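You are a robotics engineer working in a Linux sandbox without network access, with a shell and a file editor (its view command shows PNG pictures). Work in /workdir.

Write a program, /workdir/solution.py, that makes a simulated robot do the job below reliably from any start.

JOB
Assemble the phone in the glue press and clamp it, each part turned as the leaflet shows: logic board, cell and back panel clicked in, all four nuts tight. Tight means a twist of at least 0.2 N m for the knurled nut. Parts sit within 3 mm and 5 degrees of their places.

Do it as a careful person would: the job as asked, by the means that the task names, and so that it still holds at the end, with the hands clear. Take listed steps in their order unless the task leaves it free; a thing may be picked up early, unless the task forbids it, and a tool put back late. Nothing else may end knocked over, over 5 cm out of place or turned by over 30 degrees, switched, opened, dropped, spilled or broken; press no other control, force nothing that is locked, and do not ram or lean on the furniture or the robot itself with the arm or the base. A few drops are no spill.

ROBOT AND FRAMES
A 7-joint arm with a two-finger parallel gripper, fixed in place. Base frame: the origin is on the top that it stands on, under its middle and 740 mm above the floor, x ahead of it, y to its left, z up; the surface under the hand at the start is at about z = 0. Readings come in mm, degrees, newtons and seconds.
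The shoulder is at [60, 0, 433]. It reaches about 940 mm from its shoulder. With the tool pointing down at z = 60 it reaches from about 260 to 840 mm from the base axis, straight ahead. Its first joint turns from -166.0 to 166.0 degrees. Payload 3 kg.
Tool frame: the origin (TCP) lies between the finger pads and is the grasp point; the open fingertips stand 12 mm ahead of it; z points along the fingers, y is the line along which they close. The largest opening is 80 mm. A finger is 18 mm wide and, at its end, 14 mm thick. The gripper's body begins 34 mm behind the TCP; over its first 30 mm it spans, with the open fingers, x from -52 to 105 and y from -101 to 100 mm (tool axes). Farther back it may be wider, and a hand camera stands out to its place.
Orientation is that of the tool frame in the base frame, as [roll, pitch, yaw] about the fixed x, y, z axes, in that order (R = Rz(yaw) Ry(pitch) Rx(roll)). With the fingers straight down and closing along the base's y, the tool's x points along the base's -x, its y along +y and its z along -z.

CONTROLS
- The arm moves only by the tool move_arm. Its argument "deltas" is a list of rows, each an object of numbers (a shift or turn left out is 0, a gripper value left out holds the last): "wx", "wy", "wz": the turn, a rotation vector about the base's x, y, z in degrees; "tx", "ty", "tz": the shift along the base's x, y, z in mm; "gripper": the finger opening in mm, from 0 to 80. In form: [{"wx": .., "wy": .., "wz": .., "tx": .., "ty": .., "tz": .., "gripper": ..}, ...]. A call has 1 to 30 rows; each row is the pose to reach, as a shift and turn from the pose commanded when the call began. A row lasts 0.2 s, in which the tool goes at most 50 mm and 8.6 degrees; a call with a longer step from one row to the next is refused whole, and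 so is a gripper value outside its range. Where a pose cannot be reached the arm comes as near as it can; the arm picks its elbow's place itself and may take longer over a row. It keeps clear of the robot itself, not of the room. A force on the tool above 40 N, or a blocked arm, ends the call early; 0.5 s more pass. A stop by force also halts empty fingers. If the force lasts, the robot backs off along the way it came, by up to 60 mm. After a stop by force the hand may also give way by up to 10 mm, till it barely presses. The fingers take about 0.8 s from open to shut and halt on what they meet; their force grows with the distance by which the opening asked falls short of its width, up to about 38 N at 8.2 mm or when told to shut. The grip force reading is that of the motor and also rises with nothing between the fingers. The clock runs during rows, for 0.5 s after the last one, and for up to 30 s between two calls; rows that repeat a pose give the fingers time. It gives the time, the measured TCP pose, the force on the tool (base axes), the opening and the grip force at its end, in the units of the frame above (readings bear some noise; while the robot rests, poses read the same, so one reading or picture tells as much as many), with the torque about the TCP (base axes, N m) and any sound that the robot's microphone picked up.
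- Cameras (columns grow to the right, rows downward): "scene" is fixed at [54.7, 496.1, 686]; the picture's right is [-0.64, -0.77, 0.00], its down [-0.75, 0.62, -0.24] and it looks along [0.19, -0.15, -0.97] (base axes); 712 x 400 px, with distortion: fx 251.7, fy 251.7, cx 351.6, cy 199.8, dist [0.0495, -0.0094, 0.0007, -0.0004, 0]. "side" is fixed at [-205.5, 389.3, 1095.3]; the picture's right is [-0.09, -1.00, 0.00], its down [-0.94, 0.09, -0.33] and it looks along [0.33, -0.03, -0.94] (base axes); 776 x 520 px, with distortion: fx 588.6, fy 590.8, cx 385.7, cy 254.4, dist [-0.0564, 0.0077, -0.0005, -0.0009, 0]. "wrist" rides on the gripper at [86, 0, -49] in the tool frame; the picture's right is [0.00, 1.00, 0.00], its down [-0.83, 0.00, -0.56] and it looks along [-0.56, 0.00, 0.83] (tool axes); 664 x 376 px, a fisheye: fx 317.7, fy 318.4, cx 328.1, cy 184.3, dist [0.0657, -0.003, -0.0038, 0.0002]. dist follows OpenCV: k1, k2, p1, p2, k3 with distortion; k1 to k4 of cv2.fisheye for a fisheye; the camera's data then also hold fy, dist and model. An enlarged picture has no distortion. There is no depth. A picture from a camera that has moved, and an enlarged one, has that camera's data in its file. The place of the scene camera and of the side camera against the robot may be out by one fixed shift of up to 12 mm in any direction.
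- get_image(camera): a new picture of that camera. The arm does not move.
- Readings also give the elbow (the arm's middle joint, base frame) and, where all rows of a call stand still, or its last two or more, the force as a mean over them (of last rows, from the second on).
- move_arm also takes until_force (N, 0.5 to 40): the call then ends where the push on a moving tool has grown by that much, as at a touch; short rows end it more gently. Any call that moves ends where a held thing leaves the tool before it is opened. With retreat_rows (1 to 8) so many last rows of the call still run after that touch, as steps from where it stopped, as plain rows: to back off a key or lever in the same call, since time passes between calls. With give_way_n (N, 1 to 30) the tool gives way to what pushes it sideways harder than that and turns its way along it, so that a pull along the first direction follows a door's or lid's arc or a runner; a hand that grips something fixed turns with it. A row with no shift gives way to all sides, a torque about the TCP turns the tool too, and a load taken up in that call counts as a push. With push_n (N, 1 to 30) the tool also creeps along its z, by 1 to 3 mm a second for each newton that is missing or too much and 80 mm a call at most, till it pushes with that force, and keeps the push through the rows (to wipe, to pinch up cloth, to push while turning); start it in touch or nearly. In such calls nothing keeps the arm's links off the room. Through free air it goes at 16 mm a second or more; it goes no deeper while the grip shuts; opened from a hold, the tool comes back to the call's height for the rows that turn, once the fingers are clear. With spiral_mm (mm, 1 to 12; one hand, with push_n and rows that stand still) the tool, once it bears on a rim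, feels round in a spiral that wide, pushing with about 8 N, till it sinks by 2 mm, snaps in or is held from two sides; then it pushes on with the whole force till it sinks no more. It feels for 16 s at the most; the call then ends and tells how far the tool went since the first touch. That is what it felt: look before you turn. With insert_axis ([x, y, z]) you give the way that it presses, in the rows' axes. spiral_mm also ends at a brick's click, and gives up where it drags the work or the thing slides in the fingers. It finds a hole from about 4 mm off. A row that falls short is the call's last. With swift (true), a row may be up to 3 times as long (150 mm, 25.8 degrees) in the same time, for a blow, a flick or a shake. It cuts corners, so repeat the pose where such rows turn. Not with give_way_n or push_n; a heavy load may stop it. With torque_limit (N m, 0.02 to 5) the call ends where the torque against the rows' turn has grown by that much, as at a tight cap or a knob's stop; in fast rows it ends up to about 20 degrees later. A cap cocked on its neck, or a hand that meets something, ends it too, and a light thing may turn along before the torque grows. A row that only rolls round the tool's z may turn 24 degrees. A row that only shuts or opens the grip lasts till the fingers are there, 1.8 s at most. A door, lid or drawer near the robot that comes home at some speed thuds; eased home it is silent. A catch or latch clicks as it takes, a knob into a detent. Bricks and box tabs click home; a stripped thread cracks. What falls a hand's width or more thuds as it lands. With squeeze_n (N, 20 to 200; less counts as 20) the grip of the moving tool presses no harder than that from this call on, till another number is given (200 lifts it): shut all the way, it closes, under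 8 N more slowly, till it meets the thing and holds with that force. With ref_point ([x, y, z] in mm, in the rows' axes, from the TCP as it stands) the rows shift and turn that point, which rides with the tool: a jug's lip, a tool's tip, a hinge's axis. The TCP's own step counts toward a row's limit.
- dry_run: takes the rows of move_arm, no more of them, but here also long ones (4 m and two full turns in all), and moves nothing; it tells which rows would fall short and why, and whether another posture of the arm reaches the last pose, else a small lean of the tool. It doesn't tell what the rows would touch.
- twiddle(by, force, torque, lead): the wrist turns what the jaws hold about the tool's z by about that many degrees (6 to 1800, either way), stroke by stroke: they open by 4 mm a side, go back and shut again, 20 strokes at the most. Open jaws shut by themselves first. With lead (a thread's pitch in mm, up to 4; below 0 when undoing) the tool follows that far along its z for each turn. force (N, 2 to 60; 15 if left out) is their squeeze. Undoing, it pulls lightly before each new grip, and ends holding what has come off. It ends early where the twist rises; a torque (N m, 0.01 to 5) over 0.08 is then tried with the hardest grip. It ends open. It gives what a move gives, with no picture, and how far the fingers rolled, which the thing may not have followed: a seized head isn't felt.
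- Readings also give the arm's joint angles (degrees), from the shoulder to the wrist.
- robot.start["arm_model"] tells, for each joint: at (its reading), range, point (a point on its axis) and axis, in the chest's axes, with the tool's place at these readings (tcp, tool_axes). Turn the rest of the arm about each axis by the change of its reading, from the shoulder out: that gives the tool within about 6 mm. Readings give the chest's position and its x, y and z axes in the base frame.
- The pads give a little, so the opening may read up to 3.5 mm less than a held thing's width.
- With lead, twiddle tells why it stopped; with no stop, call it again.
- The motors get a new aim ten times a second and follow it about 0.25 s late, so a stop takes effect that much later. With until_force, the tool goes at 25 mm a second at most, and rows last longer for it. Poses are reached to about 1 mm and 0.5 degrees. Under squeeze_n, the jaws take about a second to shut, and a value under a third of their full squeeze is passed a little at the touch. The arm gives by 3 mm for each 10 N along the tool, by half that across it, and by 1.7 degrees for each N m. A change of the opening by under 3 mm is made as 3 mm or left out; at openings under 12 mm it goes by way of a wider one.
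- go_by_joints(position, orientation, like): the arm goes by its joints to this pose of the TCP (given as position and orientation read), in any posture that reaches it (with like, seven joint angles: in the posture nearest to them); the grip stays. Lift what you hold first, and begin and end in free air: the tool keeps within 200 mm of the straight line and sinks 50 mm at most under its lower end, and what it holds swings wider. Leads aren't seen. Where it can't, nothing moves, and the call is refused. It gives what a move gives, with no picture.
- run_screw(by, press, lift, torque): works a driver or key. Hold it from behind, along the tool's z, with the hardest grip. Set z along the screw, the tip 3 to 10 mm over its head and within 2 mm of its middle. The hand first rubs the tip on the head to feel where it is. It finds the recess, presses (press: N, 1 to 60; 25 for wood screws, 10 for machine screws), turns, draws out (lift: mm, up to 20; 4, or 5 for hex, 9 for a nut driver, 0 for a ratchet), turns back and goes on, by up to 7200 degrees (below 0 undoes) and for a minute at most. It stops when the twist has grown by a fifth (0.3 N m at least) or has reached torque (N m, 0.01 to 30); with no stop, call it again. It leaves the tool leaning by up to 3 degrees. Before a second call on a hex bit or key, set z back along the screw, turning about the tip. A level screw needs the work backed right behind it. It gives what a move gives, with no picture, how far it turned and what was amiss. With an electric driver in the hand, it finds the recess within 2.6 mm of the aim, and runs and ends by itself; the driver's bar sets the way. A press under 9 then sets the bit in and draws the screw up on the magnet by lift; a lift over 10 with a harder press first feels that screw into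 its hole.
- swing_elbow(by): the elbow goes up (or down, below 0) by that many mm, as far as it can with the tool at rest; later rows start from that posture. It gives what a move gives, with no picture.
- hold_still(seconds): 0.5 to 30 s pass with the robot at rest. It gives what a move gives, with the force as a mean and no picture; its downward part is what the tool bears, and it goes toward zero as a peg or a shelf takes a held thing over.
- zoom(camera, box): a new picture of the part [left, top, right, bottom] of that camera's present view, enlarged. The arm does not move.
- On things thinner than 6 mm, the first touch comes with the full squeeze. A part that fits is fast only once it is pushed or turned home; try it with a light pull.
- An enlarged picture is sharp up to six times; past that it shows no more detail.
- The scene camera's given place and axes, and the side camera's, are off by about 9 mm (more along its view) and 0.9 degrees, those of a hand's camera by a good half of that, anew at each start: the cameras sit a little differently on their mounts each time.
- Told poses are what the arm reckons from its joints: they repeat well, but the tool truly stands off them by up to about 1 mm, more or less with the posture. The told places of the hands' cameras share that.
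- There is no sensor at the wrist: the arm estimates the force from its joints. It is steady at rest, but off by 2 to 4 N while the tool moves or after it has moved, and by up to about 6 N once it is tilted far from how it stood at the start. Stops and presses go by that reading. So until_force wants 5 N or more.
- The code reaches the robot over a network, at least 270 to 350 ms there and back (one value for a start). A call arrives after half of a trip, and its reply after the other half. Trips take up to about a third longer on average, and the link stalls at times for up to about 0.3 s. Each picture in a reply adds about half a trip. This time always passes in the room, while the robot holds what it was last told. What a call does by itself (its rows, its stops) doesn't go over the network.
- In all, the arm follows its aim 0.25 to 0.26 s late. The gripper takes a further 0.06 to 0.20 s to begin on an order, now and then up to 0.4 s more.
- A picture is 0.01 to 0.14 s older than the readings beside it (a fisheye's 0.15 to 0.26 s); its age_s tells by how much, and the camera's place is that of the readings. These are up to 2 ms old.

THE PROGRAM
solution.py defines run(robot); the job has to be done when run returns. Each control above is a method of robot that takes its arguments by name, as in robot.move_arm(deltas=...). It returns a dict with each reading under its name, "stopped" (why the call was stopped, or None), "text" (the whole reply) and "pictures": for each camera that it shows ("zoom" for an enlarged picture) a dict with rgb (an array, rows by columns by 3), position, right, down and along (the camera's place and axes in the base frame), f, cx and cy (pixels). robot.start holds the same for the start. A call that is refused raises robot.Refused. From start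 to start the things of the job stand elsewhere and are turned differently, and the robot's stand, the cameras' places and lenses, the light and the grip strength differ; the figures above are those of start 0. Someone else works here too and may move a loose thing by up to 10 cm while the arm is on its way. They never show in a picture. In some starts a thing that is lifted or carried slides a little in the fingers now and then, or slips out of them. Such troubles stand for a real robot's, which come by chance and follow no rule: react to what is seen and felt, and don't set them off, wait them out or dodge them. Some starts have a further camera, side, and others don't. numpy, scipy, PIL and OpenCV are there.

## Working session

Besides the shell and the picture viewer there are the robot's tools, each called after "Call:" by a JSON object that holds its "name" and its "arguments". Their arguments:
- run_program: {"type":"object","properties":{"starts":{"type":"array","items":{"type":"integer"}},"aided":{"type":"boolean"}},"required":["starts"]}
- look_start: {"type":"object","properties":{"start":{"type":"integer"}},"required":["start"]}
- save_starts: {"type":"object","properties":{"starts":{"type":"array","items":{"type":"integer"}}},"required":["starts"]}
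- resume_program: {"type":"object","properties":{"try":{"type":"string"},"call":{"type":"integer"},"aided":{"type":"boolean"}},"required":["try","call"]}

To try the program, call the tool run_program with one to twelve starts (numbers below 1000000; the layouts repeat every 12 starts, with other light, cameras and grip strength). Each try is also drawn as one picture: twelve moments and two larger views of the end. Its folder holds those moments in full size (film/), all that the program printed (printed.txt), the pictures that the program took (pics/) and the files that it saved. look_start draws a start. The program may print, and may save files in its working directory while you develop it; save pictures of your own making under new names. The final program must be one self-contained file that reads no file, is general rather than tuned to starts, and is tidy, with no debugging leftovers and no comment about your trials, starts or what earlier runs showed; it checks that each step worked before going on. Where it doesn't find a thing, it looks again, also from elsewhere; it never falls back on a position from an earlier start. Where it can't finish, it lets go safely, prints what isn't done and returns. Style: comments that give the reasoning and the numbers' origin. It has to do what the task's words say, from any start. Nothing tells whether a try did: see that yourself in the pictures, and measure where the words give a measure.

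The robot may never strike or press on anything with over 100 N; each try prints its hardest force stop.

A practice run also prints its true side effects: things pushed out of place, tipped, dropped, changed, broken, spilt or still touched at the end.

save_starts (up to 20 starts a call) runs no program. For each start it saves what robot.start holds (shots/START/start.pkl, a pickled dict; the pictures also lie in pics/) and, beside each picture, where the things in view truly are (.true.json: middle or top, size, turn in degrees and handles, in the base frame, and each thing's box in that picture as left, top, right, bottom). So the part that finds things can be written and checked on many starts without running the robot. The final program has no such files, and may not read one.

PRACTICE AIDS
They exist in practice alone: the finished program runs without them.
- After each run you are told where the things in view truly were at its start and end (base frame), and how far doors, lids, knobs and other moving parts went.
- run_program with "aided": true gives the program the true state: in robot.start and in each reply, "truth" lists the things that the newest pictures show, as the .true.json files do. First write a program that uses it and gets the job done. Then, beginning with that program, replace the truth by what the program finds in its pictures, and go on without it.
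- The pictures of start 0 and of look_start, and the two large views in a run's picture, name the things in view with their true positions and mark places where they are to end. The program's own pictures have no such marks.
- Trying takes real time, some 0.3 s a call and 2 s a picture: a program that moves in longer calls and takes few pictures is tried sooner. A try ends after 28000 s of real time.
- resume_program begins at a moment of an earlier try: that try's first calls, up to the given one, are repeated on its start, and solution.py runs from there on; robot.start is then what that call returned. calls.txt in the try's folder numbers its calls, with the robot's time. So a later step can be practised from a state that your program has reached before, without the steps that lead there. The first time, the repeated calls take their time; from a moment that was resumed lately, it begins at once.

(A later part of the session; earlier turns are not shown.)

Call:
{"name": "run_program", "arguments": {"starts": [3,4,5,7,8,9,11], "aided": true}}

```text
start 3: the program ran to its end; ended at 2125 s after 1019 calls; force stops 0; side effects: none; picture: runs/025_start3/film.png
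truly, at the start (base frame, mm): phone chassis middle [616.0, 286.0, 20.0], turned -146.0 degrees; rear camera middle [567.0, 433.0, 18.0], turned -146.0 degrees; buzzer motor middle [517.0, 400.0, 18.0], turned -146.0 degrees; ringer speaker middle [597.0, 387.0, 18.0], turned -146.0 degrees; port board middle [550.0, 350.0, 18.0], turned -146.0 degrees; pressure plate middle [383.0, -114.0, 21.0], turned -135.0 degrees; clamp bar middle [324.0, 1.0, 21.0], turned -135.0 degrees; clamp bar middle [274.0, -48.0, 21.0], turned -135.0 degrees; stop sleeve middle [349.0, 204.0, 12.0], turned -115.0 degrees; stop sleeve middle [415.0, -351.0, 12.0], turned 114.0 degrees; stop sleeve middle [516.0, -71.0, 12.0], turned 146.0 degrees; stop sleeve middle [221.0, -69.0, 20.0], turned 25.0 degrees; logic board middle [628.0, 467.0, 18.0], turned -146.0 degrees; pouch cell middle [696.0, 500.0, 18.0], turned -146.0 degrees; back panel middle [750.0, 374.0, 17.0], turned -146.0 degrees; knurled nut middle [158.0, -316.0, 7.0], turned 125.0 degrees
truly, at the end (base frame, mm): phone chassis middle [446.0, 120.0, 19.0], turned -135.0 degrees; rear camera middle [498.0, 143.0, 20.0], turned -135.0 degrees; buzzer motor middle [485.0, 131.0, 20.0], turned -135.0 degrees; ringer speaker middle [399.0, 95.0, 20.0], turned -134.0 degrees; port board middle [418.0, 76.0, 20.0], turned -135.0 degrees; pressure plate middle [446.0, 119.0, 30.0], turned -135.0 degrees; clamp bar middle [474.0, 147.0, 40.0], turned -135.0 degrees; clamp bar middle [419.0, 93.0, 40.0], turned -135.0 degrees; stop sleeve middle [441.0, 180.0, 24.0], turned 26.0 degrees; stop sleeve middle [386.0, 126.0, 24.0], turned -126.0 degrees; stop sleeve middle [506.0, 114.0, 24.0], turned 166.0 degrees; stop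 sleeve middle [453.0, 59.0, 24.0], turned -46.0 degrees; logic board middle [471.0, 155.0, 20.0], turned -135.0 degrees; pouch cell middle [441.0, 114.0, 20.0], turned -135.0 degrees; back panel middle [446.0, 120.0, 24.0], turned -135.0 degrees; knurled nut middle [506.0, 113.0, 52.0], turned 170.0 degrees
cell in its place: no way was found to take it
sleeve in its place: no free route was found
Done.

start 4: the program ran to its end; ended at 1091 s after 417 calls; force stops 1, the hardest at 40 N; side effects: none; picture: runs/025_start4/film.png
truly, at the start (base frame, mm): phone chassis middle [657.0, -341.0, 20.0], turned -159.0 degrees; rear camera middle [641.0, -186.0, 18.0], turned -159.0 degrees; buzzer motor middle [585.0, -207.0, 18.0], turned -159.0 degrees; ringer speaker middle [660.0, -237.0, 18.0], turned -159.0 degrees; port board middle [606.0, -263.0, 18.0], turned -159.0 degrees; pressure plate middle [161.0, -348.0, 21.0], turned 180.0 degrees; clamp bar middle [202.0, -226.0, 21.0], turned 180.0 degrees; clamp bar middle [132.0, -225.0, 21.0], turned 180.0 degrees; stop sleeve middle [274.0, -124.0, 12.0], turned 56.0 degrees; stop sleeve middle [169.0, -425.0, 12.0], turned -84.0 degrees; stop sleeve middle [413.0, -364.0, 12.0], turned -153.0 degrees; stop sleeve middle [342.0, -418.0, 12.0], turned -36.0 degrees; logic board middle [708.0, -166.0, 18.0], turned -159.0 degrees; pouch cell middle [782.0, -149.0, 18.0], turned -159.0 degrees; back panel middle [806.0, -284.0, 17.0], turned -159.0 degrees; knurled nut middle [213.0, -74.0, 7.0], turned 2.0 degrees
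truly, at the end (base frame, mm): phone chassis middle [400.0, -231.0, 19.0], turned -180.0 degrees; rear camera middle [452.0, -250.0, 20.0], turned -180.0 degrees; buzzer motor middle [434.0, -250.0, 20.0], turned 180.0 degrees; ringer speaker middle [348.0, -214.0, 20.0], turned -180.0 degrees; port board middle [349.0, -242.0, 20.0], turned 179.0 degrees; pressure plate middle [161.0, -348.0, 21.0], turned 180.0 degrees; clamp bar middle [202.0, -226.0, 21.0], turned 180.0 degrees; clamp bar middle [132.0, -225.0, 21.0], turned 180.0 degrees; stop sleeve middle [274.0, -124.0, 12.0], turned 56.0 degrees; stop sleeve middle [169.0, -425.0, 12.0], turned -84.0 degrees; stop sleeve middle [413.0, -364.0, 12.0], turned -153.0 degrees; stop sleeve middle [342.0, -418.0, 12.0], turned -36.0 degrees; logic board middle [488.0, -315.0, 9.0], turned -141.0 degrees; pouch cell middle [782.0, -149.0, 18.0], turned -159.0 degrees; back panel middle [806.0, -284.0, 17.0], turned -159.0 degrees; knurled nut middle [213.0, -74.0, 7.0], turned 2.0 degrees
logic board in its place: stopped on the way: the held thing left the tool; the commanded pose is now the measured one
logic board in its place: no way was found to take it
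logic board in its place: no way was found to take it
logic board in its place: no way was found to take it
logic board in its place: no way was found to take it
logic board in its place: no way was found to take it
logic board in its place: no way was found to take it
logic board in its place: no way was found to take it
logic board in its place: no way was found to take it
logic board in its place: no way was found to take it
gave up on: logic board in its place
Not done: logic board in its place, cell in its place, back panel in its place, pressure plate in its place, sleeve in its place, sleeve in its place, sleeve in its place, sleeve in its place, bar in its place, bar in its place, nut in its place, nut in its place, nut in its place, nut in its place, nut tight, nut tight, nut tight, nut tight, nut tight, nut tight, nut tight, nut tight

start 5: the program ran to its end; ended at 971 s after 574 calls; force stops 0; side effects: none; picture: runs/025_start5/film.png
truly, at the start (base frame, mm): phone chassis middle [723.0, 246.0, 20.0], turned -114.0 degrees; rear camera middle [603.0, 344.0, 18.0], turned -114.0 degrees; buzzer motor middle [578.0, 289.0, 18.0], turned -114.0 degrees; ringer speaker middle [653.0, 321.0, 18.0], turned -114.0 degrees; port board middle [633.0, 264.0, 18.0], turned -114.0 degrees; pressure plate middle [386.0, -116.0, 21.0], turned -136.0 degrees; clamp bar middle [329.0, 0.0, 21.0], turned -136.0 degrees; clamp bar middle [279.0, -48.0, 21.0], turned -136.0 degrees; stop sleeve middle [396.0, -222.0, 12.0], turned 25.0 degrees; stop sleeve middle [165.0, 48.0, 12.0], turned -55.0 degrees; stop sleeve middle [269.0, -84.0, 20.0], turned 42.0 degrees; stop sleeve middle [289.0, -141.0, 20.0], turned -154.0 degrees;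 logic board middle [636.0, 405.0, 18.0], turned -114.0 degrees; pouch cell middle [676.0, 470.0, 18.0], turned -114.0 degrees; back panel middle [789.0, 392.0, 17.0], turned -114.0 degrees; knurled nut middle [239.0, 136.0, 7.0], turned -165.0 degrees
truly, at the end (base frame, mm): phone chassis middle [447.0, 119.0, 19.0], turned -135.0 degrees; rear camera middle [498.0, 143.0, 20.0], turned -134.0 degrees; buzzer motor middle [486.0, 130.0, 20.0], turned -135.0 degrees; ringer speaker middle [399.0, 95.0, 20.0], turned -135.0 degrees; port board middle [419.0, 75.0, 20.0], turned -135.0 degrees; pressure plate middle [447.0, 119.0, 30.0], turned -135.0 degrees; clamp bar middle [329.0, 0.0, 21.0], turned -136.0 degrees; clamp bar middle [279.0, -48.0, 21.0], turned -136.0 degrees; stop sleeve middle [506.0, 114.0, 24.0], turned 94.0 degrees; stop sleeve middle [165.0, 48.0, 12.0], turned -55.0 degrees; stop sleeve middle [440.0, 180.0, 24.0], turned -9.0 degrees; stop sleeve middle [386.0, 126.0, 24.0], turned -97.0 degrees; logic board middle [471.0, 155.0, 20.0], turned -135.0 degrees; pouch cell middle [441.0, 114.0, 20.0], turned -135.0 degrees; back panel middle [447.0, 119.0, 24.0], turned -135.0 degrees; knurled nut middle [239.0, 136.0, 7.0], turned -165.0 degrees
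sleeve in its place: the fingers met something beside it
sleeve in its place: the fingers met something beside it
sleeve in its place: the fingers met something beside it
sleeve in its place: the fingers met something beside it
sleeve in its place: the fingers met something beside it
sleeve in its place: the fingers met something beside it
sleeve in its place: the fingers met something beside it
sleeve in its place: the fingers met something beside it
sleeve in its place: the fingers met something beside it
sleeve in its place: the fingers met something beside it
gave up on: sleeve in its place
Not done: sleeve in its place, bar in its place, bar in its place, nut in its place, nut in its place, nut in its place, nut in its place, nut tight, nut tight, nut tight, nut tight, nut tight, nut tight, nut tight, nut tight

start 7: the program ran to its end; ended at 850 s after 412 calls; force stops 0; side effects: none; picture: runs/025_start7/film.png
truly, at the start (base frame, mm): phone chassis middle [369.0, 43.0, 20.0], turned -93.0 degrees; rear camera middle [221.0, 92.0, 18.0], turned -93.0 degrees; buzzer motor middle [218.0, 32.0, 18.0], turned -93.0 degrees; ringer speaker middle [276.0, 89.0, 18.0], turned -93.0 degrees; port board middle [278.0, 28.0, 18.0], turned -93.0 degrees; pressure plate middle [256.0, -460.0, 21.0], turned -105.0 degrees; clamp bar middle [147.0, -390.0, 21.0], turned -105.0 degrees; clamp bar middle [129.0, -458.0, 21.0], turned -105.0 degrees; stop sleeve middle [412.0, -558.0, 12.0], turned 34.0 degrees; stop sleeve middle [392.0, -244.0, 12.0], turned 152.0 degrees; stop sleeve middle [328.0, -296.0, 12.0], turned 104.0 degrees; stop sleeve middle [181.0, -434.0, 20.0], turned 59.0 degrees; logic board middle [230.0, 161.0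, 18.0], turned -93.0 degrees; pouch cell middle [245.0, 236.0, 18.0], turned -93.0 degrees; back panel middle [378.0, 203.0, 17.0], turned -93.0 degrees; knurled nut middle [418.0, -705.0, 7.0], turned -102.0 degrees
truly, at the end (base frame, mm): phone chassis middle [231.0, -200.0, 19.0], turned -90.0 degrees; rear camera middle [251.0, -147.0, 20.0], turned -90.0 degrees; buzzer motor middle [251.0, -165.0, 20.0], turned -89.0 degrees; ringer speaker middle [215.0, -251.0, 20.0], turned -90.0 degrees; port board middle [216.0, -210.0, 20.0], turned 3.0 degrees; pressure plate middle [256.0, -460.0, 21.0], turned -105.0 degrees; clamp bar middle [147.0, -390.0, 21.0], turned -105.0 degrees; clamp bar middle [129.0, -458.0, 21.0], turned -105.0 degrees; stop sleeve middle [412.0, -558.0, 12.0], turned 34.0 degrees; stop sleeve middle [392.0, -244.0, 12.0], turned 152.0 degrees; stop sleeve middle [328.0, -296.0, 12.0], turned 104.0 degrees; stop sleeve middle [181.0, -434.0, 20.0], turned 59.0 degrees; logic board middle [230.0, 161.0, 18.0], turned -93.0 degrees; pouch cell middle [245.0, 236.0, 18.0], turned -93.0 degrees; back panel middle [378.0, 203.0, 17.0], turned -93.0 degrees; knurled nut middle [418.0, -705.0, 7.0], turned -102.0 degrees
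buzzer in its place: the fingers met something beside it
speaker in its place: stopped on the way: the held thing left the tool; the commanded pose is now the measured one
port board in its place: stopped on the way: the held thing left the tool; the commanded pose is now the measured one
port board in its place: no way was found to take it
port board in its place: no way was found to take it
port board in its place: no way was found to take it
port board in its place: no way was found to take it
port board in its place: no way was found to take it
port board in its place: no way was found to take it
port board in its place: no way was found to take it
port board in its place: no way was found to take it
port board in its place: no way was found to take it
gave up on: port board in its place
Not done: port board in its place, logic board in its place, cell in its place, back panel in its place, pressure plate in its place, sleeve in its place, sleeve in its place, sleeve in its place, sleeve in its place, bar in its place, bar in its place, nut in its place, nut in its place, nut in its place, nut in its place, nut tight, nut tight, nut tight, nut tight, nut tight, nut tight, nut tight, nut tight

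start 8: the program ran to its end; ended at 13 s after 7 calls; force stops 0; side effects: none; picture: runs/025_start8/film.png
truly, at the start (base frame, mm): phone chassis middle [371.0, 118.0, 20.0], turned -80.0 degrees; rear camera middle [216.0, 133.0, 18.0], turned -80.0 degrees; buzzer motor middle [226.0, 73.0, 18.0], turned -80.0 degrees; ringer speaker middle [271.0, 142.0, 18.0], turned -80.0 degrees; port board middle [285.0, 83.0, 18.0], turned -80.0 degrees; pressure plate middle [241.0, -304.0, 21.0], turned -95.0 degrees; clamp bar middle [122.0, -254.0, 21.0], turned -95.0 degrees; clamp bar middle [116.0, -323.0, 21.0], turned -95.0 degrees; stop sleeve middle [404.0, -514.0, 12.0], turned -70.0 degrees; stop sleeve middle [412.0, -65.0, 12.0], turned -33.0 degrees; stop sleeve middle [497.0, -519.0, 12.0], turned 47.0 degrees; stop sleeve middle [239.0, -388.0, 20.0], turned -140.0 degrees; logic board middle [210.0, 202.0, 18.0], turned -80.0 degrees; pouch cell middle [207.0, 278.0, 18.0], turned -80.0 degrees; back panel middle [344.0, 276.0, 17.0], turned -80.0 degrees; knurled nut middle [318.0, -543.0, 7.0], turned 177.0 degrees
truly, at the end (base frame, mm): phone chassis middle [371.0, 118.0, 20.0], turned -80.0 degrees; rear camera middle [216.0, 133.0, 18.0], turned -80.0 degrees; buzzer motor middle [226.0, 73.0, 18.0], turned -80.0 degrees; ringer speaker middle [271.0, 142.0, 18.0], turned -80.0 degrees; port board middle [285.0, 83.0, 18.0], turned -80.0 degrees; pressure plate middle [241.0, -304.0, 21.0], turned -95.0 degrees; clamp bar middle [122.0, -254.0, 21.0], turned -95.0 degrees; clamp bar middle [116.0, -323.0, 21.0], turned -95.0 degrees; stop sleeve middle [404.0, -514.0, 12.0], turned -70.0 degrees; stop sleeve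 middle [412.0, -65.0, 12.0], turned -33.0 degrees; stop sleeve middle [497.0, -519.0, 12.0], turned 47.0 degrees; stop sleeve middle [239.0, -388.0, 20.0], turned -140.0 degrees; logic board middle [210.0, 202.0, 18.0], turned -80.0 degrees; pouch cell middle [207.0, 278.0, 18.0], turned -80.0 degrees; back panel middle [344.0, 276.0, 17.0], turned -80.0 degrees; knurled nut middle [318.0, -543.0, 7.0], turned 177.0 degrees
t(), like=np.asarray(like, float).tolist(),
        ^^^^^^^^^^^^^^^^^^^^^^^^^^^^^^^^^^^^^^^^^^^^^^^^^^^^^^^^^^^^^^^^^^^^^
        orientation=Rotation.from_matrix(goal[:3, :3]).as_euler("xyz", degrees=True).tolist()))
        ^^^^^^^^^^^^^^^^^^^^^^^^^^^^^^^^^^^^^^^^^^^^^^^^^^^^^^^^^^^^^^^^^^^^^^^^^^^^^^^^^^^^^^
  File "solution.py", line 1903, in f
    except s.r.Refused as e: L('!REFUSED',k,str(e)[:30],G.last['joint angles'],np.round(kw.get('like',0)),np.round(kw.get('position',0))); raise
                                                        ~~~~~~^^^^^^^^^^^^^^^^
KeyError: 'joint angles'

start 9: the program ran to its end; ended at 2230 s after 1087 calls; force stops 1, the hardest at 40 N; side effects: none; picture: runs/025_start9/film.png
truly, at the start (base frame, mm): phone chassis middle [713.0, -267.0, 20.0], turned -166.0 degrees; rear camera middle [716.0, -112.0, 18.0], turned -166.0 degrees; buzzer motor middle [658.0, -126.0, 18.0], turned -166.0 degrees; ringer speaker middle [729.0, -165.0, 18.0], turned -166.0 degrees; port board middle [672.0, -184.0, 18.0], turned -166.0 degrees; pressure plate middle [240.0, -351.0, 21.0], turned 180.0 degrees; clamp bar middle [280.0, -228.0, 21.0], turned 180.0 degrees; clamp bar middle [210.0, -228.0, 21.0], turned 180.0 degrees; stop sleeve middle [466.0, -385.0, 12.0], turned -150.0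 degrees; stop sleeve middle [495.0, -83.0, 12.0], turned 56.0 degrees; stop sleeve middle [-36.0, -203.0, 12.0], turned 164.0 degrees; stop sleeve middle [515.0, -350.0, 12.0], turned -122.0 degrees; logic board middle [785.0, -100.0, 18.0], turned -166.0 degrees; pouch cell middle [860.0, -92.0, 18.0], turned -166.0 degrees; back panel middle [868.0, -229.0, 17.0], turned -166.0 degrees; knurled nut middle [18.0, -520.0, 7.0], turned -76.0 degrees
truly, at the end (base frame, mm): phone chassis middle [450.0, -231.0, 19.0], turned -180.0 degrees; rear camera middle [503.0, -251.0, 20.0], turned 180.0 degrees; buzzer motor middle [485.0, -252.0, 20.0], turned -180.0 degrees; ringer speaker middle [400.0, -215.0, 20.0], turned 180.0 degrees; port board middle [399.0, -243.0, 20.0], turned -180.0 degrees; pressure plate middle [451.0, -232.0, 30.0], turned 180.0 degrees; clamp bar middle [412.0, -230.0, 40.0], turned 179.0 degrees; clamp bar middle [488.0, -231.0, 40.0], turned 180.0 degrees; stop sleeve middle [488.0, -278.0, 24.0], turned -119.0 degrees; stop sleeve middle [411.0, -184.0, 24.0], turned -135.0 degrees; stop sleeve middle [411.0, -279.0, 24.0], turned -166.0 degrees; stop sleeve middle [489.0, -184.0, 24.0], turned -92.0 degrees; logic board middle [493.0, -223.0, 20.0], turned -180.0 degrees; pouch cell middle [443.0, -231.0, 20.0], turned -180.0 degrees; back panel middle [450.0, -231.0, 24.0], turned -180.0 degrees; knurled nut middle [412.0, -278.0, 52.0], turned -110.0 degrees
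pressure plate in its place: it is no longer in the fingers
nut in its place: stopped on the way: the held thing left the tool; the commanded pose is now the measured one
nut in its place: the fingers did not shut on it
nut in its place: it is not where it was seen
Done.

start 11: the program ran to its end; ended at 2220 s after 1136 calls; force stops 1, the hardest at 40 N; side effects: none; picture: runs/025_start11/film.png
truly, at the start (base frame, mm): phone chassis middle [608.0, 250.0, 20.0], turned -135.0 degrees; rear camera middle [530.0, 385.0, 18.0], turned -135.0 degrees; buzzer motor middle [488.0, 342.0, 18.0], turned -135.0 degrees; ringer speaker middle [569.0, 346.0, 18.0], turned -135.0 degrees; port board middle [530.0, 300.0, 18.0], turned -135.0 degrees; pressure plate middle [383.0, -114.0, 21.0], turned -135.0 degrees; clamp bar middle [324.0, 2.0, 21.0], turned -135.0 degrees; clamp bar middle [274.0, -48.0, 21.0], turned -135.0 degrees; stop sleeve middle [313.0, 144.0, 12.0], turned -78.0 degrees; stop sleeve middle [404.0, -166.0, 12.0], turned 12.0 degrees; stop sleeve middle [523.0, 3.0, 12.0], turned 21.0 degrees; stop sleeve middle [315.0, 60.0, 20.0], turned -103.0 degrees; logic board middle [583.0, 431.0, 18.0], turned -135.0 degrees; pouch cell middle [643.0, 477.0, 18.0], turned -135.0 degrees; back panel middle [721.0, 363.0, 17.0], turned -135.0 degrees; knurled nut middle [276.0, -290.0, 8.0], turned -54.0 degrees
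truly, at the end (base frame, mm): phone chassis middle [446.0, 120.0, 19.0], turned -135.0 degrees; rear camera middle [497.0, 143.0, 20.0], turned -135.0 degrees; buzzer motor middle [485.0, 131.0, 20.0], turned -135.0 degrees; ringer speaker middle [398.0, 96.0, 20.0], turned -135.0 degrees; port board middle [418.0, 76.0, 20.0], turned -135.0 degrees; pressure plate middle [446.0, 119.0, 30.0], turned -135.0 degrees; clamp bar middle [473.0, 147.0, 40.0], turned -136.0 degrees; clamp bar middle [418.0, 93.0, 40.0], turned -135.0 degrees; stop sleeve middle [386.0, 126.0, 24.0], turned 102.0 degrees; stop sleeve middle [439.0, 180.0, 24.0], turned 11.0 degrees; stop sleeve middle [506.0, 113.0, 24.0], turned 41.0 degrees; stop sleeve middle [453.0, 59.0, 24.0], turned 18.0 degrees; logic board middle [471.0, 156.0, 20.0], turned -135.0 degrees; pouch cell middle [441.0, 115.0, 20.0], turned -135.0 degrees; back panel middle [446.0, 120.0, 24.0], turned -135.0 degrees; knurled nut middle [386.0, 126.0, 52.0], turned 149.0 degrees
back panel in its place: it does not go into its seat
Done.
```

```bash
cd /workdir; python3 dev/sum.py 025 | grep -v REFUSED | cut -c1-150 | head -90; grep -c REFUSED runs/025*/log.txt
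```

```text
# 025_start11 1135   2218 == done nut tight real 1968 cpu 209
    156  speaker ! move_arm stopped in row 12: the force on the tool passed its limit at 40 N (the readings are from after the stop); the comm
    246  cell measure_hold -> True [246] [-2.24  1.03  0.37  0.06  0.3  -0.08] sup[0.58, 0.8]/2 sure 0.00
    386  back pa ! put raised Trouble('it does not go into its seat')
   turns [2220, 2720, 2960, 2254, 2455, 2727, 2969, 2552] snaps 3
# 025_start3 1018   2122 == done nut tight real 1871 cpu 211
    116  buzzer measure_hold -> True [116] [ 0.44  0.9   2.06  2.55  0.23 -0.09] sup[0.46, 0.84]/2 sure 0.00
    247  cell ! take raised Trouble('no way was found to take it')
    393  sleeve ! take raised Trouble('no free route was found')
    488  bar measure_hold -> True [488] [-0.61  0.96 -3.43  4.21  0.    0.17] sup[0.96]/1 sure 0.00
   turns [2214, 2732, 2334, 2396, 2230, 2740, 2475, 2407] snaps 3
# 025_start4  415   1082 ! take raised Trouble('no way was found to take it')
    177  speaker ! move_arm stopped in row 13: the force on the tool passed its limit at 40 N (the readings are from after the stop); the comm
    224  logic b ! go_by_joints the held thing left the tool; the commanded pose is now the measured one  [ 476.8 -308.6  100.3] [-0.4  2.5  0
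    224  logic b ! put raised Trouble('stopped on the way: the held thing left the tool; the commanded pose is now the measured one')
    225  logic b seek logic board [ 476.6  -308.91   88.45]
    247  logic b ! take raised Trouble('no way was found to take it')
   turns [] snaps 0
# 025_start5  574    971 ! move_arm  ["out of reach, approached as far as the arm c
    449  sleeve ! move_arm  ["out of reach, approached as far as the arm can: row 1 (row 1: the arm would meet the robot's body; short by 6."
    450  sleeve ! move_arm  ["out of reach, approached as far as the arm can: row 1 (row 1: the arm would meet the robot's body; short by 4."
    451  sleeve ! move_arm  ["out of reach, approached as far as the arm can: row 3 (row 3: the arm would meet the robot's body; short by 4."
    452  sleeve ! grasp raised Trouble('the fingers met something beside it')
    460  sleeve ! move_arm  ["out of reach, approached as far as the arm can: row 1 (row 1: the arm would meet the robot's body; short by 4."
    461  sleeve ! move_arm  ["out of reach, approached as far as the arm can: row 1 (row 1: the arm would meet the robot's body; short by 3."
    462  sleeve ! move_arm  ["out of reach, approached as far as the arm can: row 3 (row 3: the arm would meet the robot's body; short by 4."
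    463  sleeve ! grasp raised Trouble('the fingers met something beside it')
    476  sleeve ! move_arm  ["out of reach, approached as far as the arm can: row 1 (row 1: the arm would meet the robot's body; short by 4."
    477  sleeve ! move_arm  ["out of reach, approached as far as the arm can: row 2 (row 2: the arm would meet the robot's body; short by 7."
    478  sleeve ! move_arm  ["out of reach, approached as far as the arm can: row 3 (row 3: the arm would meet the robot's body; short by 4."
    479  sleeve ! grasp raised Trouble('the fingers met something beside it')
    492  sleeve ! move_arm  ["out of reach, approached as far as the arm can: row 1 (row 1: the arm would meet the robot's body; short by 5."
    493  sleeve ! move_arm  ["out of reach, approached as far as the arm can: row 2 (row 2: the arm would meet the robot's body; short by 7."
    494  sleeve ! move_arm  ["out of reach, approached as far as the arm can: row 3 (row 3: the arm would meet the robot's body; short by 4."
    495  sleeve ! grasp raised Trouble('the fingers met something beside it')
    503  sleeve ! move_arm  ["out of reach, approached as far as the arm can: row 1 (row 1: the arm would meet the robot's body; short by 4."
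    504  sleeve ! move_arm  ["out of reach, approached as far as the arm can: row 1 (row 1: the arm would meet the robot's body; short by 3."
    505  sleeve ! move_arm  ["out of reach, approached as far as the arm can: row 3 (row 3: the arm would meet the robot's body; short by 4."
    506  sleeve ! grasp raised Trouble('the fingers met something beside it')
    519  sleeve ! move_arm  ["out of reach, approached as far as the arm can: row 1 (row 1: the arm would meet the robot's body; short by 6."
    520  sleeve ! move_arm  ["out of reach, approached as far as the arm can: row 2 (row 2: the arm would meet the robot's body; short by 6."
    521  sleeve ! move_arm  ["out of reach, approached as far as the arm can: row 3 (row 3: the arm would meet the robot's body; short by 4."
    522  sleeve ! grasp raised Trouble('the fingers met something beside it')
    530  sleeve ! move_arm  ["out of reach, approached as far as the arm can: row 1 (row 1: the arm would meet the robot's body; short by 5."
    531  sleeve ! move_arm  ["out of reach, approached as far as the arm can: row 1 (row 1: the arm would meet the robot's body; short by 4."
    532  sleeve ! move_arm  ["out of reach, approached as far as the arm can: row 2 (row 2: the arm would meet the robot's body; short by 3."
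    533  sleeve ! grasp raised Trouble('the fingers met something beside it')
    541  sleeve ! move_arm  ["out of reach, approached as far as the arm can: row 1 (row 1: the arm would meet the robot's body; short by 4."
    542  sleeve ! move_arm  ["out of reach, approached as far as the arm can: row 1 (row 1: the arm would meet the robot's body; short by 3."
    543  sleeve ! move_arm  ["out of reach, approached as far as the arm can: row 3 (row 3: the arm would meet the robot's body; short by 4."
    544  sleeve ! grasp raised Trouble('the fingers met something beside it')
    552  sleeve ! move_arm  ["out of reach, approached as far as the arm can: row 1 (row 1: the arm would meet the robot's body; short by 4."
    553  sleeve ! move_arm  ["out of reach, approached as far as the arm can: row 2 (row 2: the arm would meet the robot's body; short by 6."
    554  sleeve ! move_arm  ["out of reach, approached as far as the arm can: row 2 (row 2: the arm would meet the robot's body; short by 3."
    555  sleeve ! grasp raised Trouble('the fingers met something beside it')
    568  sleeve ! move_arm  ["out of reach, approached as far as the arm can: row 1 (row 1: the arm would meet the robot's body; short by 5."
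    569  sleeve ! move_arm  ["out of reach, approached as far as the arm can: row 1 (row 1: the arm would meet the robot's body; short by 3."
    570  sleeve ! move_arm  ["out of reach, approached as far as the arm can: row 3 (row 3: the arm would meet the robot's body; short by 4."
    571  sleeve ! grasp raised Trouble('the fingers met something beside it')
    574  sleeve ! move_arm  ["out of reach, approached as far as the arm can: row 3 (row 3: the arm would meet the robot's body; short by 18"
   turns [] snaps 3
# 025_start7  410    842 ! take raised Trouble('no way was found to take it')
     85  camera measure_hold -> True [85] [-0.18 -0.91  0.82  3.08  0.71  0.89] sup[0.6, 0.67]/2 sure 0.00
    113  buzzer ! move_arm  ["out of reach, approached as far as the arm can: row 1 (row 1: the arm would meet the robot's body; short by 10"
    114  buzzer ! move_arm  ["out of reach, approached as far as the arm can: row 1 (row 1: the arm would meet the robot's body; short by 4."
    115  buzzer ! move_arm  ["out of reach, approached as far as the arm can: row 8 (row 8: the arm would meet the robot's body; short by 4."
    116  buzzer ! move_arm  ["out of reach, approached as far as the arm can: row 3 (row 3: the arm would meet the robot's body; short by 4."
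    117  buzzer ! grasp raised Trouble('the fingers met something beside it')
    133  buzzer measure_hold -> True [133] [ 1.56 -2.66 -0.67 -0.84  0.36  0.89] sup[0.5, 0.8]/2 sure 0.00
    169  speaker ! go_by_joints the held thing left the tool; the commanded pose is now the measured one  [ 343.6 -118.6   90.3] [-0.7  1.6 -0
    169  speaker ! put raised Trouble('stopped on the way: the held thing left the tool; the commanded pose is now the measured one')
    170  speaker seek speaker [ 344.27 -118.9    75.4 ]
    219  port bo ! go_by_joints the held thing left the tool; the commanded pose is now the measured one  [ 257.9 -247.1   84.1] [ 0.9  1.1 -0
    219  port bo ! put raised Trouble('stopped on the way: the held thing left the tool; the commanded pose is now the measured one')
    220  port bo seek port board [ 257.61 -247.32   70.98]
    242  port bo ! take raised Trouble('no way was found to take it')
   turns [] snaps 0
# 025_start8 
      6   ! calibrate_camera raised KeyError('joint angles')
      6   Traceback (most recent call last):
   turns [] snaps 0
# 025_start9 1086   2228 == done nut tight real 1933 cpu 210
    159  speaker ! move_arm stopped in row 13: the force on the tool passed its limit at 40 N (the readings are from after the stop); the comm
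    327  pressur ! move_arm stopped in row 3: the held thing left the tool; the commanded pose is now the measured one  [ 449.6 -230.9   46.8]
    337  pressur ! put raised Trouble('it is no longer in the fingers')
    338  pressur seek pressure plate [ 450.56 -230.68   32.07]
    546  nut ! go_by_joints the held thing left the tool; the commanded pose is now the measured one ['heard: thud'] [ 122.4 -444.6  201. 
    546  nut ! put raised Trouble('stopped on the way: the held thing left the tool; the commanded pose is now the measured one')
    547  nut seek nut [ 121.92 -443.79  179.97]
    564  nut ! grasp raised Trouble('the fingers did not shut on it')
runs/025_start11/log.txt:0
runs/025_start3/log.txt:0
runs/025_start4/log.txt:0
runs/025_start5/log.txt:0
runs/025_start7/log.txt:0
runs/025_start8/log.txt:1
runs/025_start9/log.txt:0
```

```bash
cd /workdir; ls; wc -l src/*.py dev/*.py
```

```text
dev
pics
runs
shots
solution.py
src
start0
v
    70 src/a_geom.py
   221 src/b_shape.py
    78 src/c_fit.py
   123 src/d_things.py
   124 src/e_arm.py
   183 src/f_find.py
   179 src/g_room.py
   144 src/h_pilot.py
   179 src/i_plan.py
   197 src/j_scout.py
   282 src/k_hands.py
    87 src/l_job.py
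     7 dev/build.py
   116 dev/hook.py
    37 dev/lib.py
    18 dev/lib2.py
    33 dev/m1.py
    27 dev/m2.py
    17 dev/m3.py
    36 dev/m4.py
    10 dev/m5.py
    15 dev/m6.py
    20 dev/m7.py
    37 dev/meas.py
    13 dev/mont.py
    81 dev/p1.py
     9 dev/p2.py
    11 dev/p3.py
    27 dev/s1.py
     2 dev/sub.py
    17 dev/sum.py
    16 dev/t1.py
    12 dev/t10.py
    13 dev/t2.py
    16 dev/t3.py
     8 dev/t4.py
    11 dev/t5.py
    11 dev/t6.py
    15 dev/t7.py
    15 dev/t8.py
    13 dev/t9.py
    15 dev/x1.py
    45 dev/x2.py
    42 dev/x3.py
    15 dev/x4.py
    11 dev/x5.py
    23 dev/x6.py
    41 dev/xlib.py
  2722 total
```

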